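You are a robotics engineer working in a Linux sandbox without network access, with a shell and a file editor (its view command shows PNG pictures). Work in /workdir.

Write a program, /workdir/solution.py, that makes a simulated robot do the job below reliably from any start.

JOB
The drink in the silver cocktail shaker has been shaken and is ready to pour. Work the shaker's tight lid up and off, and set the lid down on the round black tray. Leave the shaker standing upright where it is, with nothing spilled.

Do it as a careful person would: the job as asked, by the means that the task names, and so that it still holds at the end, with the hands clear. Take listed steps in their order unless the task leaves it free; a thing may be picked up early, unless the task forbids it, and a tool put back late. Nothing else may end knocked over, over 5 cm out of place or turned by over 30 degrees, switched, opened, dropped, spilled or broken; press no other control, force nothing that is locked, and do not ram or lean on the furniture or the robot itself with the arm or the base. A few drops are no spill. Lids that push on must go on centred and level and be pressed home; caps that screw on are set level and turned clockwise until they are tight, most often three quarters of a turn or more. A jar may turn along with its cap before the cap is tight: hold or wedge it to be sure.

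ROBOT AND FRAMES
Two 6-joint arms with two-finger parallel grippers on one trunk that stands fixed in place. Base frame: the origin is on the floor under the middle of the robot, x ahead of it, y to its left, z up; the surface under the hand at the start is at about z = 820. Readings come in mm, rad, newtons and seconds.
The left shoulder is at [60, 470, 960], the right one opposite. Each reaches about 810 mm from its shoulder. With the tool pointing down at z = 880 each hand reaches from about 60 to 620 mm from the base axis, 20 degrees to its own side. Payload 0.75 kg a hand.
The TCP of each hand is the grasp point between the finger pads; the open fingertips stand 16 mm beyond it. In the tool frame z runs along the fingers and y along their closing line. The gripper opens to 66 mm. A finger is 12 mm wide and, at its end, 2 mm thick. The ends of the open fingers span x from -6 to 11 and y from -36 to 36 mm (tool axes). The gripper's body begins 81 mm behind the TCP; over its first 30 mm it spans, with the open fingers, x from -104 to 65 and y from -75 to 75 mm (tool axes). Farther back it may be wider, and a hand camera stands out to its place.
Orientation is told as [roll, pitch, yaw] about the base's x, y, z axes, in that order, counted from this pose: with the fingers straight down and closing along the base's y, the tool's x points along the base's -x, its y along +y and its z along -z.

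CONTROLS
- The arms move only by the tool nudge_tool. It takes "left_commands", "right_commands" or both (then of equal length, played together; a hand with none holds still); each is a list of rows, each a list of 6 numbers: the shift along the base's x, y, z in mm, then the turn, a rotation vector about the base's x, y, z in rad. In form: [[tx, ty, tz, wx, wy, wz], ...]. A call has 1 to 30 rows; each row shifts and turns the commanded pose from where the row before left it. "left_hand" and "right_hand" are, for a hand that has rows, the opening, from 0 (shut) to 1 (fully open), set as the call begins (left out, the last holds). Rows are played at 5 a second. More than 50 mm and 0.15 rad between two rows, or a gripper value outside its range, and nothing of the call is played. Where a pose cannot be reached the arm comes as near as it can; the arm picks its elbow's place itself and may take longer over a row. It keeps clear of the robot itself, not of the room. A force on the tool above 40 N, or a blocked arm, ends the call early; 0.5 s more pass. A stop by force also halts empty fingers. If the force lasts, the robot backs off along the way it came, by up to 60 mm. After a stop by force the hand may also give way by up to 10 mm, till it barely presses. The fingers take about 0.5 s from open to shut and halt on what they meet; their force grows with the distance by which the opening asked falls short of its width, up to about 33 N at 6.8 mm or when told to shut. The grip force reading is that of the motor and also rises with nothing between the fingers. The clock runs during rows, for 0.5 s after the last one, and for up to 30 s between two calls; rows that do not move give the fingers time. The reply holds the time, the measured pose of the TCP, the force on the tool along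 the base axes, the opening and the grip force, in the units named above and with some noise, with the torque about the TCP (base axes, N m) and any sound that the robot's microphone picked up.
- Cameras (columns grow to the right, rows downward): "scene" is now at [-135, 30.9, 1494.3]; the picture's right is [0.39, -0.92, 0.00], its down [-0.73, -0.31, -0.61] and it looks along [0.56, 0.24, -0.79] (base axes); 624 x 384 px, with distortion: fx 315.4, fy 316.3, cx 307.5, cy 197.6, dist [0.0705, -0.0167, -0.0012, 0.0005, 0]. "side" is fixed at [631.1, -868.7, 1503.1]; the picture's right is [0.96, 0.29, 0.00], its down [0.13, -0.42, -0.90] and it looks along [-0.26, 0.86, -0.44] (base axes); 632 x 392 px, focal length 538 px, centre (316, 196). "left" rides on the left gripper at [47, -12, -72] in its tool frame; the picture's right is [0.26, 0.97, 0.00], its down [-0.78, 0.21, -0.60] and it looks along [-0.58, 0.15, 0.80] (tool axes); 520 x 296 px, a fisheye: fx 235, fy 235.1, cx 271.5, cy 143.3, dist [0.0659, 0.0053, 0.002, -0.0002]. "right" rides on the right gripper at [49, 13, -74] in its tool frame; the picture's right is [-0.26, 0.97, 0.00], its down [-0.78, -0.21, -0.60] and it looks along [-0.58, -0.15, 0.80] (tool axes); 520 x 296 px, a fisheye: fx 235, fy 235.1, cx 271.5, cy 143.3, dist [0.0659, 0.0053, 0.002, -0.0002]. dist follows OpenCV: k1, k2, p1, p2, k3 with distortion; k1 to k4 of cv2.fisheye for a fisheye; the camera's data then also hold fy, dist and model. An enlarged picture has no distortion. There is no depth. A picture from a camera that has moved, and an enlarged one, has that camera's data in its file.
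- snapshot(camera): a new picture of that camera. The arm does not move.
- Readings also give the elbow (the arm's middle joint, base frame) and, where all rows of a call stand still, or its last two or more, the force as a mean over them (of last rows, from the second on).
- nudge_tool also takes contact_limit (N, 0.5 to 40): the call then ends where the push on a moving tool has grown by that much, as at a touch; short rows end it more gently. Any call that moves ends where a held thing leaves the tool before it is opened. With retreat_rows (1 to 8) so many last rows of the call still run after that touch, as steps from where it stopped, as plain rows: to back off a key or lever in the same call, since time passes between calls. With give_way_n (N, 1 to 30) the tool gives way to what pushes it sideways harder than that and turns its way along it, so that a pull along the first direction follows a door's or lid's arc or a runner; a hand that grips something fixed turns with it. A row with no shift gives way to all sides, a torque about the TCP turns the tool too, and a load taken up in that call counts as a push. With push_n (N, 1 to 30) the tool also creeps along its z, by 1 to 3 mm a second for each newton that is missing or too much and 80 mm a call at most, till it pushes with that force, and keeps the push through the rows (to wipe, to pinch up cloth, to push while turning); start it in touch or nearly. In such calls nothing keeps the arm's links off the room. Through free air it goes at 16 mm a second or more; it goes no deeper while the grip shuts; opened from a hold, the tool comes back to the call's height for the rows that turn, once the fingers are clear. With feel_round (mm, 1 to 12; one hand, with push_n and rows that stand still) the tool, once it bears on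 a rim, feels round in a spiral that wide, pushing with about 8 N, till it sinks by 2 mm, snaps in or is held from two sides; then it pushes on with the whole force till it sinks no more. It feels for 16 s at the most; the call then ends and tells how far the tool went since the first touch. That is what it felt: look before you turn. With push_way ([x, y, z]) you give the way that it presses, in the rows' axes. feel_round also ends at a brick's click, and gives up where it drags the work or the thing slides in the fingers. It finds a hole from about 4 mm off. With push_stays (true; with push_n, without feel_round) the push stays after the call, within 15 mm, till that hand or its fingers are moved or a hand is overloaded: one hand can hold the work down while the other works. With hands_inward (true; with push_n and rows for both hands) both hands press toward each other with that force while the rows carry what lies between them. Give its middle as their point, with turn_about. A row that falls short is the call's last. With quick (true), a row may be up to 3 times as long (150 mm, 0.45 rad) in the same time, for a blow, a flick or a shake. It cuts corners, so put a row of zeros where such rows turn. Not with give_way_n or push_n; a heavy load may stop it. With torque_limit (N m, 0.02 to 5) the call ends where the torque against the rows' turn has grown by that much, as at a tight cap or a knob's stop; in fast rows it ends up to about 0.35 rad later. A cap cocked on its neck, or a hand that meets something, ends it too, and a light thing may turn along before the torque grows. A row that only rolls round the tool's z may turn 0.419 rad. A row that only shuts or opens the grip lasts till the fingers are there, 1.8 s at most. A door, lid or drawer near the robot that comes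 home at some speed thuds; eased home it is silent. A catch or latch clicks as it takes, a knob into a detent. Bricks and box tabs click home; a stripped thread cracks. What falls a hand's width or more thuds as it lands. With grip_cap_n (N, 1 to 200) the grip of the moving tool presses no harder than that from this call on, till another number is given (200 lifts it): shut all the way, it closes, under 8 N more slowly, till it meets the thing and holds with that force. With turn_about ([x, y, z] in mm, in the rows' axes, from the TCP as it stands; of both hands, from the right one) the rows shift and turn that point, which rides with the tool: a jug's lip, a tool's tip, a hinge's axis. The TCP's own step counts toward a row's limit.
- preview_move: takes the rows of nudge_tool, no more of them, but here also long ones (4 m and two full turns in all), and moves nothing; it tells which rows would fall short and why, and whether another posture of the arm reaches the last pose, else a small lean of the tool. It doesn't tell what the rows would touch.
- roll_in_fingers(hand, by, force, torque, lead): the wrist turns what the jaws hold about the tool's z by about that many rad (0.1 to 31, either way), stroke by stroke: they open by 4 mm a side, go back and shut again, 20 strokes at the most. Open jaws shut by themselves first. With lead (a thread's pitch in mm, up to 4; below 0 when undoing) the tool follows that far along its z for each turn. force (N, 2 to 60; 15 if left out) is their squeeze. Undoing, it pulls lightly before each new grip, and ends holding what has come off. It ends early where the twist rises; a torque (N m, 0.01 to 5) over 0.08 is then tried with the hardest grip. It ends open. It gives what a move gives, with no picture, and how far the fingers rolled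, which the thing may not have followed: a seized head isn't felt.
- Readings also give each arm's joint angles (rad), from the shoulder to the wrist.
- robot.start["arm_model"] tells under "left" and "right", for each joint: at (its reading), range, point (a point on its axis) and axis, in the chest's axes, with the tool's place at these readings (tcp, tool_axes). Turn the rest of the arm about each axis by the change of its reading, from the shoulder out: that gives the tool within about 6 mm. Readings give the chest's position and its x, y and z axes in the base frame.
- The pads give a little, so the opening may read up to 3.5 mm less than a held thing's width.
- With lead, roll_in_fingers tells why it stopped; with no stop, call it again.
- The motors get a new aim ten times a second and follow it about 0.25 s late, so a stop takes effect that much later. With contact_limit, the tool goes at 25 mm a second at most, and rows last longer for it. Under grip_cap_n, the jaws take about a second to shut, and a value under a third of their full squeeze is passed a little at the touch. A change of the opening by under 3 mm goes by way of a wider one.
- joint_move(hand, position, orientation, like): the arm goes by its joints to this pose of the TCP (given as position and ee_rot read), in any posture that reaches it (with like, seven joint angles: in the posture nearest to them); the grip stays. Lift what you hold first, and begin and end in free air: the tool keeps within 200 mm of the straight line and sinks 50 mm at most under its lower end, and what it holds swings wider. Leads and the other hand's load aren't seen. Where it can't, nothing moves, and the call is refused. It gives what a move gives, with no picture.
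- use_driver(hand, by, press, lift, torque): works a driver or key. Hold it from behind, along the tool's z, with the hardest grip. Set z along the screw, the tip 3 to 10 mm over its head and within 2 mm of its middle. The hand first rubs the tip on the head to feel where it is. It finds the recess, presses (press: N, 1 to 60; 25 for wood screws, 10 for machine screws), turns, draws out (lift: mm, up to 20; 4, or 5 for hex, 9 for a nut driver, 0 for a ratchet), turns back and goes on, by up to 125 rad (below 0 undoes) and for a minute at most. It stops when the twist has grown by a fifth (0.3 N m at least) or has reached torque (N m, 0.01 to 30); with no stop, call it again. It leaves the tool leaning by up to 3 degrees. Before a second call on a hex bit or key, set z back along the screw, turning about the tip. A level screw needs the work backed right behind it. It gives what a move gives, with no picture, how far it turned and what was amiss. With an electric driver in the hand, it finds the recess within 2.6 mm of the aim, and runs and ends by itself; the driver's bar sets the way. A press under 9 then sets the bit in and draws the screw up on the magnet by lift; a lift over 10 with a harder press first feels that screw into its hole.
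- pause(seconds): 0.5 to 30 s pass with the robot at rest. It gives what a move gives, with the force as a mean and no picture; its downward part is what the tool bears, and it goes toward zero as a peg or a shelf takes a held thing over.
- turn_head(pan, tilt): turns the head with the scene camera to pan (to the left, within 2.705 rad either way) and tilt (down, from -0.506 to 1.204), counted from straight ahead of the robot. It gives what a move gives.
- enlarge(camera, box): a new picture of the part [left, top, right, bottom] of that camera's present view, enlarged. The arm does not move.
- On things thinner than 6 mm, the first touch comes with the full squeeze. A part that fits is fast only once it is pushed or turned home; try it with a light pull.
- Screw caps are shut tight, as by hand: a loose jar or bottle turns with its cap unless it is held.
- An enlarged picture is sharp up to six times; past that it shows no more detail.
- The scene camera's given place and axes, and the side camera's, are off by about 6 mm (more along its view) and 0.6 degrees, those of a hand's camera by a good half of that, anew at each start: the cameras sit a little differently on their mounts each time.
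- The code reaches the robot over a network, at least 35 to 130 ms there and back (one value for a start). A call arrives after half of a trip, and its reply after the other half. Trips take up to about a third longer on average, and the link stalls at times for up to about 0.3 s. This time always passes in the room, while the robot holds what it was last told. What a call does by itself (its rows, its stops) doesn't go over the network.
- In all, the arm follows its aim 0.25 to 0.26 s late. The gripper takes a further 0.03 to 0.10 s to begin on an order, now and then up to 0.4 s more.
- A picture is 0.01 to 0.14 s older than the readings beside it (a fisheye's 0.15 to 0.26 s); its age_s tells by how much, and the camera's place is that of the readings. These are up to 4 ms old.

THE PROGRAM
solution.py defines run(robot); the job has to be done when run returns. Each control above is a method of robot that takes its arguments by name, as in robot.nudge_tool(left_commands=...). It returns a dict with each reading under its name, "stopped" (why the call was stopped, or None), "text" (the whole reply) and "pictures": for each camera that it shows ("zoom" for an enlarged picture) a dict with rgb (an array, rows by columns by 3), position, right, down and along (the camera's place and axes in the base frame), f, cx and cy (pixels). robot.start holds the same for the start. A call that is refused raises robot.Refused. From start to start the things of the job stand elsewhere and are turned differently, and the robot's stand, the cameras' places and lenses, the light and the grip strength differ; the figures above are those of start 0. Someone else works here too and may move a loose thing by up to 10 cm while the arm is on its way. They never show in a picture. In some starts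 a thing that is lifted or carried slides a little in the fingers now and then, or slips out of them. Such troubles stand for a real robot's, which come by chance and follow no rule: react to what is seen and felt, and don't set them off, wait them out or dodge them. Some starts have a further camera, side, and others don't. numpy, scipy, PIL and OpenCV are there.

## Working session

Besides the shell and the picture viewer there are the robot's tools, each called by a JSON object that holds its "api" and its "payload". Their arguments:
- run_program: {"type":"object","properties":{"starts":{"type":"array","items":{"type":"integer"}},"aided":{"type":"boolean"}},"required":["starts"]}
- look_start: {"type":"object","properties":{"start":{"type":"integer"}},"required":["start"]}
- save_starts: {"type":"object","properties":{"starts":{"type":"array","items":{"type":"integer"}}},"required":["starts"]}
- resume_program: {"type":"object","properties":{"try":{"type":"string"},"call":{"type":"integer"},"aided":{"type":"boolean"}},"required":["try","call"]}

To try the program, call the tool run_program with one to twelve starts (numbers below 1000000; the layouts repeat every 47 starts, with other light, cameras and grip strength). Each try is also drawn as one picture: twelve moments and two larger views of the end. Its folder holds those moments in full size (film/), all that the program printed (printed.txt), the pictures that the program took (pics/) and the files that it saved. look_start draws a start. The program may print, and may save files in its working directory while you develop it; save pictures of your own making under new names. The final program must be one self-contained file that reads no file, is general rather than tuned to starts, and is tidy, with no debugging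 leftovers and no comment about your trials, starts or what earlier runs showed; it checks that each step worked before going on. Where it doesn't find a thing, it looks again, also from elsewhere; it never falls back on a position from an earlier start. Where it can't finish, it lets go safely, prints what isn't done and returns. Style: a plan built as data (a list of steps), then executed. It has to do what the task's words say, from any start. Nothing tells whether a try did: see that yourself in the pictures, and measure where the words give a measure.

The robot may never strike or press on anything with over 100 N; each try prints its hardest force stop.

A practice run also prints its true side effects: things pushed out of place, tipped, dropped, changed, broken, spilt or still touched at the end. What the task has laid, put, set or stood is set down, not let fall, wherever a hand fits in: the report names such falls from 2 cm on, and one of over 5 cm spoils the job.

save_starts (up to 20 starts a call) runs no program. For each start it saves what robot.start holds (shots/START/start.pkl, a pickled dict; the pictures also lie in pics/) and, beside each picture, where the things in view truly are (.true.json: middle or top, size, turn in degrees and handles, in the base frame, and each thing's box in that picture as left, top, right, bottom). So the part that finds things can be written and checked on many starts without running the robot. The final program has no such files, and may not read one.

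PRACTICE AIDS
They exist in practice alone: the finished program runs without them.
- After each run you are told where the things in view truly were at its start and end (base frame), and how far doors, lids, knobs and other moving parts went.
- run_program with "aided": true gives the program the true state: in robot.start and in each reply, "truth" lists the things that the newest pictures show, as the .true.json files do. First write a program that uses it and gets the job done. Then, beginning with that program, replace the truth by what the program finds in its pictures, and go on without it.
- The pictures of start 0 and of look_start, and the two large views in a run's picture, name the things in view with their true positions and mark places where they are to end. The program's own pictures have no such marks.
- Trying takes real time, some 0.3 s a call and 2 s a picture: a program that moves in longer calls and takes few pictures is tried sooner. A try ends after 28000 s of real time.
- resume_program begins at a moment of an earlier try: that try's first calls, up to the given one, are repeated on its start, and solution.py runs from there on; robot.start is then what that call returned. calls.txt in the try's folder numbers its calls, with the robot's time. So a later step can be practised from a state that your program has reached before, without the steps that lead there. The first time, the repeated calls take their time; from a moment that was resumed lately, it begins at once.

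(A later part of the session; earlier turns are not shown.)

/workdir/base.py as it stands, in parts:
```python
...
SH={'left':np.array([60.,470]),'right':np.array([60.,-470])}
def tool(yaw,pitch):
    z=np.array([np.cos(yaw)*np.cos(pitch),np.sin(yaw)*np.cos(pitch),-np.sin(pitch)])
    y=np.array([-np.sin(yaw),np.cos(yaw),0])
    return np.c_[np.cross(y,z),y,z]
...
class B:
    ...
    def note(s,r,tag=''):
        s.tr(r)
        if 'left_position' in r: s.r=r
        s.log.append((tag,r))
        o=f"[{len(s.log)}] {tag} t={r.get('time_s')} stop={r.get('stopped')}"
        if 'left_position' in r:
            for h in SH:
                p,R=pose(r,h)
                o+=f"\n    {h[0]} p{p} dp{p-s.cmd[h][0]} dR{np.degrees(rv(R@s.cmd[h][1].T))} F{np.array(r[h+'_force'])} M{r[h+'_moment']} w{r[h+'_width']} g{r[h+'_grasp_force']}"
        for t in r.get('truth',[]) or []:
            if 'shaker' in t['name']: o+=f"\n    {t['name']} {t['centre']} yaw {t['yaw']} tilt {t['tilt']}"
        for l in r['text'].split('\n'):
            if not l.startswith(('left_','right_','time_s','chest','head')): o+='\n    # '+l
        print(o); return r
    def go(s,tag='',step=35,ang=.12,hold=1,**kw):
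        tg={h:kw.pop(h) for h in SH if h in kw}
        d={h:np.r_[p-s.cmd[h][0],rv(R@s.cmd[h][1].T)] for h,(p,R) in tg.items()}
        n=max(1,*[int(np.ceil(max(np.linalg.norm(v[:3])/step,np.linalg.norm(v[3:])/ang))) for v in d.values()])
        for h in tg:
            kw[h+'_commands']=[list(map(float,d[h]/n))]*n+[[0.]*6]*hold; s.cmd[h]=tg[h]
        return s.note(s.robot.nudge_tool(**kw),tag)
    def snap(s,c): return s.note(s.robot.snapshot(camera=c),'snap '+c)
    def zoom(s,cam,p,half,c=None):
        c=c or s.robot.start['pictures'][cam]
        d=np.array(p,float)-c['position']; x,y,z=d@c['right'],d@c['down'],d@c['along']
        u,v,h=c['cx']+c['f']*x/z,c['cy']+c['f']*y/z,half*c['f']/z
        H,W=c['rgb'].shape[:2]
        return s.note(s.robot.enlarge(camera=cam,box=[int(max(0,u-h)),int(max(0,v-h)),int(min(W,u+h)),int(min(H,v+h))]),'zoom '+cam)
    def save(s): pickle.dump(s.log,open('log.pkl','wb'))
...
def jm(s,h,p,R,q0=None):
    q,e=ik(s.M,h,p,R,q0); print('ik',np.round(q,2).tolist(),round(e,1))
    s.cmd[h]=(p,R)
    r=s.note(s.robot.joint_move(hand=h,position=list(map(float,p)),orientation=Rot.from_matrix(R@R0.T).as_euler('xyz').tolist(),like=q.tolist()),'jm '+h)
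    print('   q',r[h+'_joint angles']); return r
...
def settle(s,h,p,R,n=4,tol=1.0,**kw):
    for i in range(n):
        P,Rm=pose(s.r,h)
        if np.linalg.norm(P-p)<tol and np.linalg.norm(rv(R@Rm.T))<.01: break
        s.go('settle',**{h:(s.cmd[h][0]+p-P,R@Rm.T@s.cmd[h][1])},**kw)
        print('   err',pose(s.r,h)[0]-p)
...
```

View /workdir/pics/s.png

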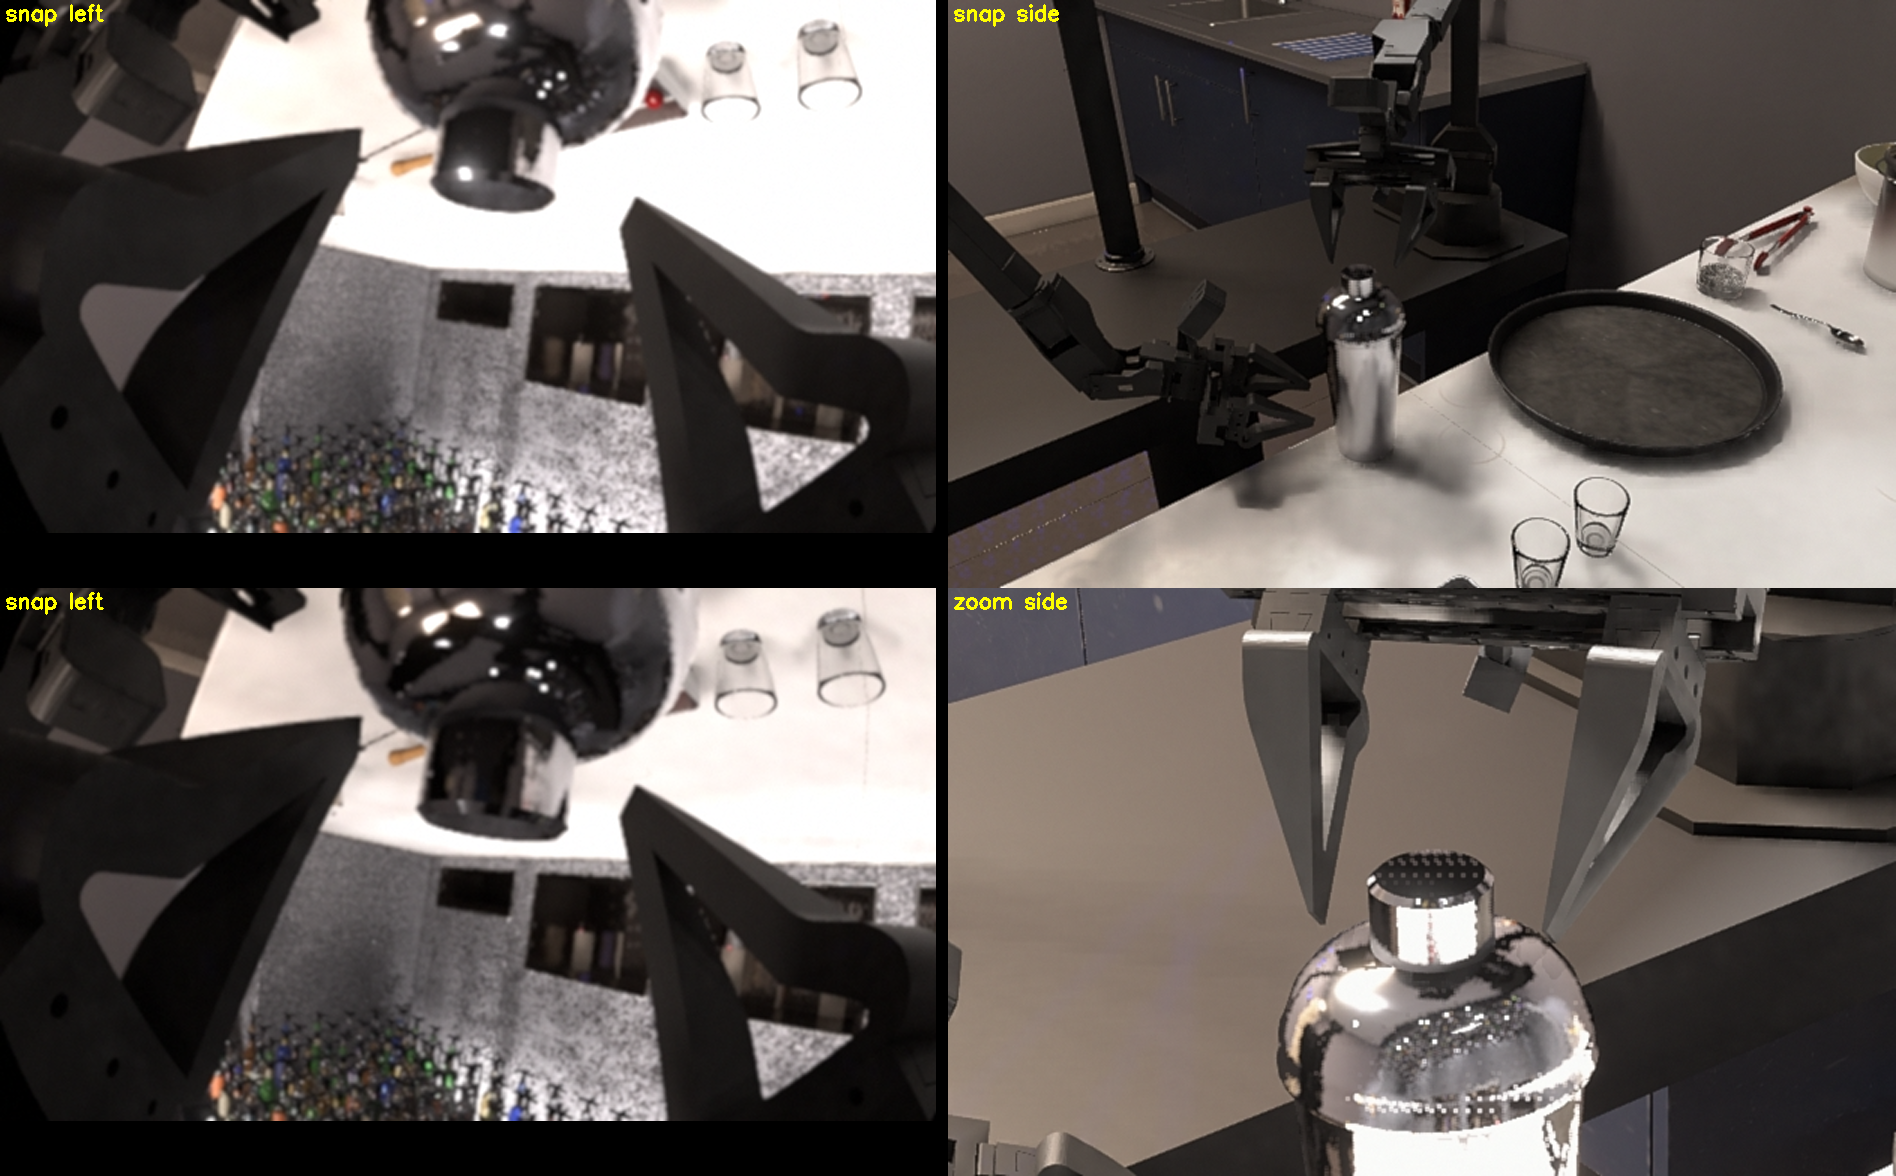

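```bash
cd /workdir; cat >> base.py <<'E'
def rel(s,h,d=(0,0,0),w=(0,0,0),tag='rel',**kw):
    return s.go(tag,**{h:(s.cmd[h][0]+np.array(d,float),Rot.from_rotvec(w).as_matrix()@s.cmd[h][1])},**kw)
B.rel=rel
def side(s,p,half=130):
    if not hasattr(s,'sc'): s.sc=s.snap('side')['pictures']['side']
    return s.zoom('side',p,half,s.sc)
B.side=side
E
sed -i "s/if not l.startswith(('left_','right_','time_s','chest','head'))/if not l.startswith(('left_','right_','time_s','chest','head','left joints','right joints','taken')) and 'of its own' not in l/" base.py
cat > e1.py <<'E'
def run(robot):
    b=B(robot); S=np.array([383.,34])
    z=b.cmd['left'][1][:,2]
    b.rel('left',7*z,step=3)
    b.rel('left',left_hand=0,hold=5)
    b.side(np.r_[S,1020],80)
    b.snap('left')
    for i in range(6):
        b.rel('left',(0,0,6),step=2,hold=3)
    b.side(np.r_[S,930],150)
    b.save()
E
cat base.py e1.py > solution.py
```

```text
(no output)
```

{"api": "resume_program", "payload": {"try": "006_start4", "call": 16, "aided": true}}

```text
start 4: the program ran to its end; ended at 31 s after 12 calls; force stops 0; side effects: shaker was pushed out of place; shaker/cap is still touched; picture: runs/007_start4/film.png
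truly, at the start (base frame, mm): cocktail shaker middle [383.0, 34.0, 903.0], turned -86.0 degrees; round tray middle [479.0, 368.0, 832.0], turned 168.0 degrees; shaker lid middle [383.0, 34.0, 1005.0], turned -86.0 degrees; shot glass middle [635.0, 113.0, 850.0], turned -90.0 degrees; shot glass middle [635.0, 33.0, 850.0], turned -90.0 degrees
truly, at the end (base frame, mm): cocktail shaker middle [391.0, 40.0, 921.0], turned -87.0 degrees; round tray middle [479.0, 368.0, 832.0], turned 168.0 degrees; shaker lid middle [387.0, 34.0, 1023.0], turned -87.0 degrees; shot glass middle [635.0, 33.0, 850.0], turned -90.0 degrees; cocktail cherry middle [629.0, -84.0, 833.0], turned -40.0 degrees; shot glass middle [635.0, 113.0, 850.0], turned -90.0 degrees; cocktail cherry middle [629.0, -152.0, 833.0], turned 60.0 degrees; cocktail cherry middle [661.0, -50.0, 833.0], turned -90.0 degrees; garnish dish middle [645.0, -120.0, 835.0], turned -88.0 degrees; cocktail cherry middle [661.0, -118.0, 833.0], turned 10.0 degrees; cocktail cherry middle [661.0, -186.0, 833.0], turned 110.0 degrees; right glass cupboard door middle [381.0, -44.0, 439.0], turned to 0.0 degrees (shut 0.0, open 108.0)
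truly, parts that move: right glass cupboard door turns from 0 (shut) to 108 (open) degrees: 0 at the start, 0 to 0 on the way, 0 at the end
t=None stop=None
    cocktail shaker [390.0, 37.0, 904.0] yaw -88.0 tilt 4
    shaker lid [385.0, 33.0, 1006.0] yaw -88.0 tilt 4
[6] rel t=22.1 stop=None
    l p[ 386.7   42.7 1026.7] dp[-0.4 -0.3 -2.6] dR[-0.3  0.4  0.4] F[-7.1 10.1 -6. ] M[-0.52, -0.04, 0.03] w32.7 g28.9
    r p[345.7 -23.8 869.6] dp[ 0.5  0.3 -0.1] dR[0. 0. 0.] F[-2.9 -5.3  3.8] M[0.19, -0.14, 0.0] w65.9 g0.1
    cocktail shaker [391.0, 38.0, 904.0] yaw -87.0 tilt 4
    shaker lid [385.0, 34.0, 1006.0] yaw -87.0 tilt 4
[7] rel t=23.8 stop=None
    l p[ 386.4   43.2 1028.2] dp[-0.7  0.2 -7.1] dR[0.2 0.5 0.3] F[-8.4 10.2 -8.5] M[-0.38, -0.18, 0.04] w32.7 g29.3
    r p[345.7 -23.9 869.5] dp[ 0.5  0.2 -0.2] dR[0. 0. 0.] F[-2.7 -5.   3.5] M[0.2, -0.08, 0.0] w65.9 g0.2
    cocktail shaker [391.0, 39.0, 906.0] yaw -87.0 tilt 4
    shaker lid [385.0, 35.0, 1008.0] yaw -87.0 tilt 4
[8] rel t=25.6 stop=None
    l p[ 386.6   43.3 1030.8] dp[ -0.5   0.3 -10.5] dR[0.7 0.8 0.2] F[-8.  10.7 -9.8] M[-0.38, -0.17, 0.02] w32.7 g28.9
    r p[345.8 -23.9 869.3] dp[ 0.6  0.2 -0.4] dR[-0.1  0.1  0. ] F[-1.7 -3.1  2.6] M[0.16, -0.09, -0.01] w65.9 g0.0
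    cocktail shaker [391.0, 40.0, 908.0] yaw -87.0 tilt 4
    shaker lid [385.0, 35.0, 1010.0] yaw -87.0 tilt 4
[9] rel t=27.4 stop=None
    l p[ 386.9   42.9 1034.9] dp[ -0.2  -0.1 -12.4] dR[0.8 0.9 0.2] F[ -6.7   9.6 -10.7] M[-0.38, -0.18, 0.02] w32.7 g29.1
    r p[345.8 -23.8 869.2] dp[ 0.6  0.3 -0.5] dR[-0.1  0.1  0. ] F[-0.7 -3.3  2.8] M[0.15, -0.06, 0.02] w65.9 g0.0
    cocktail shaker [391.0, 40.0, 912.0] yaw -87.0 tilt 4
    shaker lid [386.0, 34.0, 1014.0] yaw -87.0 tilt 4
[10] rel t=29.2 stop=None
    l p[ 387.3   42.3 1039.6] dp[  0.2  -0.7 -13.7] dR[0.9 1.  0.2] F[ -5.1   8.2 -11.7] M[-0.39, -0.21, 0.04] w32.7 g29.1
    r p[345.9 -23.8 869.1] dp[ 0.7  0.3 -0.6] dR[-0.1  0.1  0. ] F[-1.6 -2.5  2.3] M[0.13, -0.08, 0.02] w65.9 g0.2
    cocktail shaker [391.0, 40.0, 917.0] yaw -87.0 tilt 4
    shaker lid [386.0, 34.0, 1019.0] yaw -87.0 tilt 4
[11] rel t=30.9 stop=None
    l p[ 387.8   42.2 1043.9] dp[  0.7  -0.8 -15.4] dR[1.1 1.1 0.2] F[ -5.7   8.2 -10.9] M[-0.37, -0.24, 0.01] w32.7 g29.7
    r p[346.2 -23.8 868.9] dp[ 1.   0.3 -0.8] dR[-0.1  0.1  0. ] F[-0.8 -2.3  2.7] M[0.15, -0.04, -0.01] w65.9 g0.0
    cocktail shaker [391.0, 40.0, 921.0] yaw -87.0 tilt 4
    shaker lid [387.0, 34.0, 1023.0] yaw -87.0 tilt 4
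[12] zoom side t=None stop=None
    cocktail shaker [391.0, 40.0, 921.0] yaw -87.0 tilt 4
    shaker lid [387.0, 34.0, 1023.0] yaw -87.0 tilt 4
```

```bash
cd /workdir; d=$(ls -d runs/* | tail -1); grep -v '^    r ' $d/printed.txt; python3 viz.py $d
```

```text
[1] rel t=17.9 stop=None
    l p[ 385.9   44.4 1023.7] dp[-1.2  1.4  0.4] dR[0.3 0.3 0.1] F[-8.8 12.  -2.6] M[0.19, 0.24, 0.02] w65.9 g0.0
    cocktail shaker [383.0, 34.0, 903.0] yaw -86.0 tilt 0
    shaker lid [383.0, 34.0, 1005.0] yaw -86.0 tilt 0
[2] rel t=20.1 stop=None
    l p[ 385.9   41.8 1026.9] dp[-1.2 -1.2  3.6] dR[-0.5  0.2  0. ] F[-4.2  3.2  3. ] M[0.43, 0.4, -0.05] w32.8 g29.0
    cocktail shaker [390.0, 37.0, 904.0] yaw -88.0 tilt 4
    shaker lid [385.0, 33.0, 1006.0] yaw -88.0 tilt 4
[3] snap side t=None stop=None
    cocktail shaker [390.0, 37.0, 904.0] yaw -88.0 tilt 4
    shaker lid [385.0, 33.0, 1006.0] yaw -88.0 tilt 4
[4] zoom side t=None stop=None
    cocktail shaker [390.0, 37.0, 904.0] yaw -88.0 tilt 4
    shaker lid [385.0, 33.0, 1006.0] yaw -88.0 tilt 4
[5] snap left t=None stop=None
    cocktail shaker [390.0, 37.0, 904.0] yaw -88.0 tilt 4
    shaker lid [385.0, 33.0, 1006.0] yaw -88.0 tilt 4
[6] rel t=22.1 stop=None
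    l p[ 386.7   42.7 1026.7] dp[-0.4 -0.3 -2.6] dR[-0.3  0.4  0.4] F[-7.1 10.1 -6. ] M[-0.52, -0.04, 0.03] w32.7 g28.9
    cocktail shaker [391.0, 38.0, 904.0] yaw -87.0 tilt 4
    shaker lid [385.0, 34.0, 1006.0] yaw -87.0 tilt 4
[7] rel t=23.8 stop=None
    l p[ 386.4   43.2 1028.2] dp[-0.7  0.2 -7.1] dR[0.2 0.5 0.3] F[-8.4 10.2 -8.5] M[-0.38, -0.18, 0.04] w32.7 g29.3
    cocktail shaker [391.0, 39.0, 906.0] yaw -87.0 tilt 4
    shaker lid [385.0, 35.0, 1008.0] yaw -87.0 tilt 4
[8] rel t=25.6 stop=None
    l p[ 386.6   43.3 1030.8] dp[ -0.5   0.3 -10.5] dR[0.7 0.8 0.2] F[-8.  10.7 -9.8] M[-0.38, -0.17, 0.02] w32.7 g28.9
    cocktail shaker [391.0, 40.0, 908.0] yaw -87.0 tilt 4
    shaker lid [385.0, 35.0, 1010.0] yaw -87.0 tilt 4
[9] rel t=27.4 stop=None
    l p[ 386.9   42.9 1034.9] dp[ -0.2  -0.1 -12.4] dR[0.8 0.9 0.2] F[ -6.7   9.6 -10.7] M[-0.38, -0.18, 0.02] w32.7 g29.1
    cocktail shaker [391.0, 40.0, 912.0] yaw -87.0 tilt 4
    shaker lid [386.0, 34.0, 1014.0] yaw -87.0 tilt 4
[10] rel t=29.2 stop=None
    l p[ 387.3   42.3 1039.6] dp[  0.2  -0.7 -13.7] dR[0.9 1.  0.2] F[ -5.1   8.2 -11.7] M[-0.39, -0.21, 0.04] w32.7 g29.1
    cocktail shaker [391.0, 40.0, 917.0] yaw -87.0 tilt 4
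    shaker lid [386.0, 34.0, 1019.0] yaw -87.0 tilt 4
[11] rel t=30.9 stop=None
    l p[ 387.8   42.2 1043.9] dp[  0.7  -0.8 -15.4] dR[1.1 1.1 0.2] F[ -5.7   8.2 -10.9] M[-0.37, -0.24, 0.01] w32.7 g29.7
    cocktail shaker [391.0, 40.0, 921.0] yaw -87.0 tilt 4
    shaker lid [387.0, 34.0, 1023.0] yaw -87.0 tilt 4
[12] zoom side t=None stop=None
    cocktail shaker [391.0, 40.0, 921.0] yaw -87.0 tilt 4
    shaker lid [387.0, 34.0, 1023.0] yaw -87.0 tilt 4
```

View /workdir/pics/s.png

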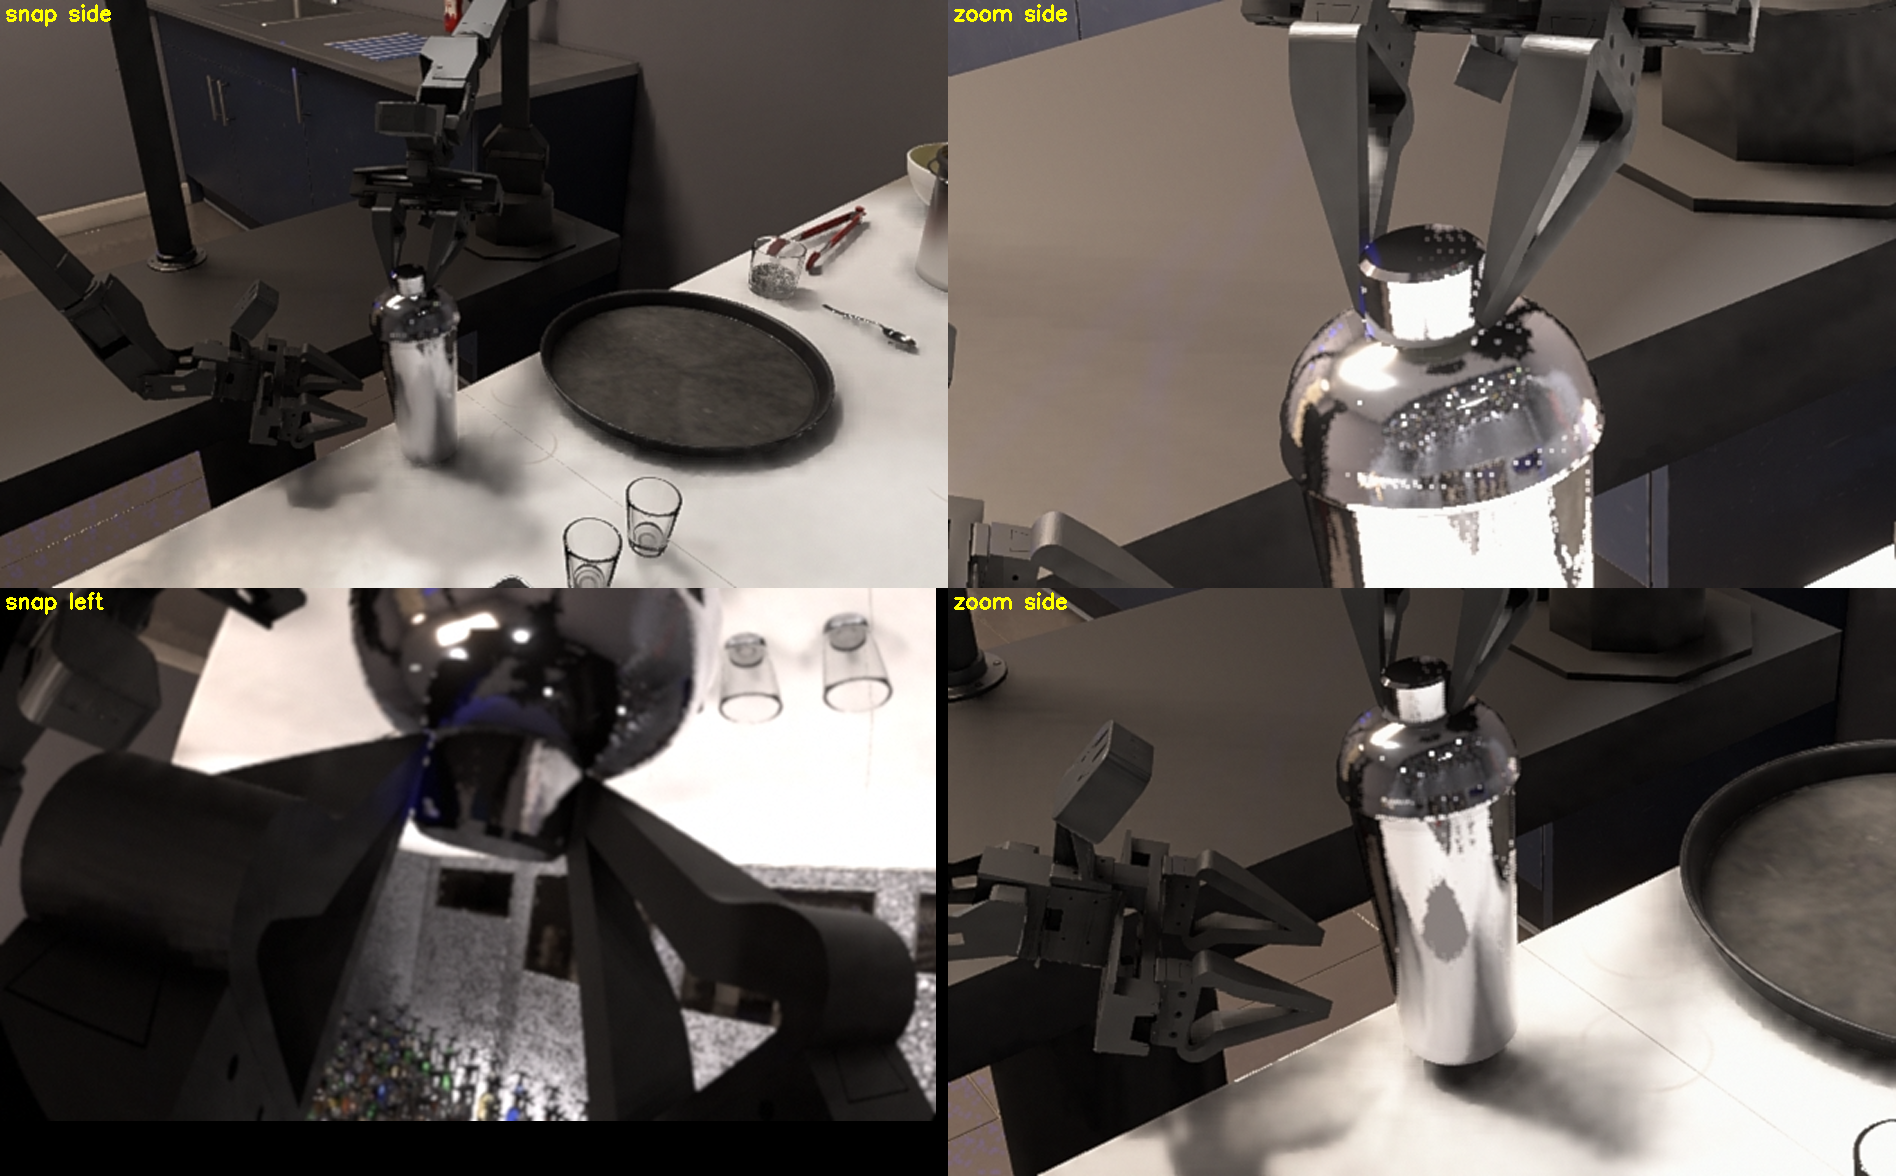

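```bash
cd /workdir; cat > e1.py <<'E'
def run(robot):
    b=B(robot); b.M=robot.start['arm_model']; S=np.array(b.T['cocktail shaker']['centre'][:2])
    yaw={h:np.arctan2(*(S-SH[h])[::-1]) for h in SH}
    u={h:np.array([np.cos(yaw[h]),np.sin(yaw[h]),0]) for h in SH}
    RL=tool(yaw['left'],np.radians(45 if np.linalg.norm(S-SH['left'])<700 else 32)); RR=tool(yaw['right'],np.radians(20))
    K=np.r_[S,1025]; G=np.r_[S,870]
    b.go('lift',left=(b.cmd['left'][0]+[0,0,30],b.cmd['left'][1]),right=(b.cmd['right'][0]+[0,0,30],b.cmd['right'][1]))
    b.jm('left',np.r_[S,1130]-170*u['left'],RL)
    b.jm('right',np.r_[S,1000]-170*u['right'],RR)
    b.note(robot.turn_head(pan=float(np.arctan2(S[1],S[0]+150)),tilt=0.85),'head')
    c=b.snap('scene')['pictures']['scene']
    b.zoom('scene',np.r_[S,930],130,c)
    b.jm('right',np.r_[S,895]-130*u['right'],RR)
    b.snap('right')
    b.note(robot.enlarge(camera='right',box=[120,0,420,296]),'zr')
    b.settle('right',np.r_[S,880]-75*u['right'],RR,n=2)
    b.snap('right')
    b.note(robot.enlarge(camera='right',box=[120,0,420,170]),'zr')
    b.settle('left',np.r_[S,1010]-120*u['left'],RL,n=1)
    b.snap('left')
    b.note(robot.enlarge(camera='left',box=[120,0,420,170]),'zl')
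    b.settle('left',np.r_[S,1050]-55*u['left'],RL,n=2)
    b.snap('left')
    b.note(robot.enlarge(camera='left',box=[150,0,390,136]),'zl')
    b.zoom('scene',np.r_[S,930],160,c)
    b.save()
E
cat base.py e1.py > solution.py
```

```text
(no output)
```

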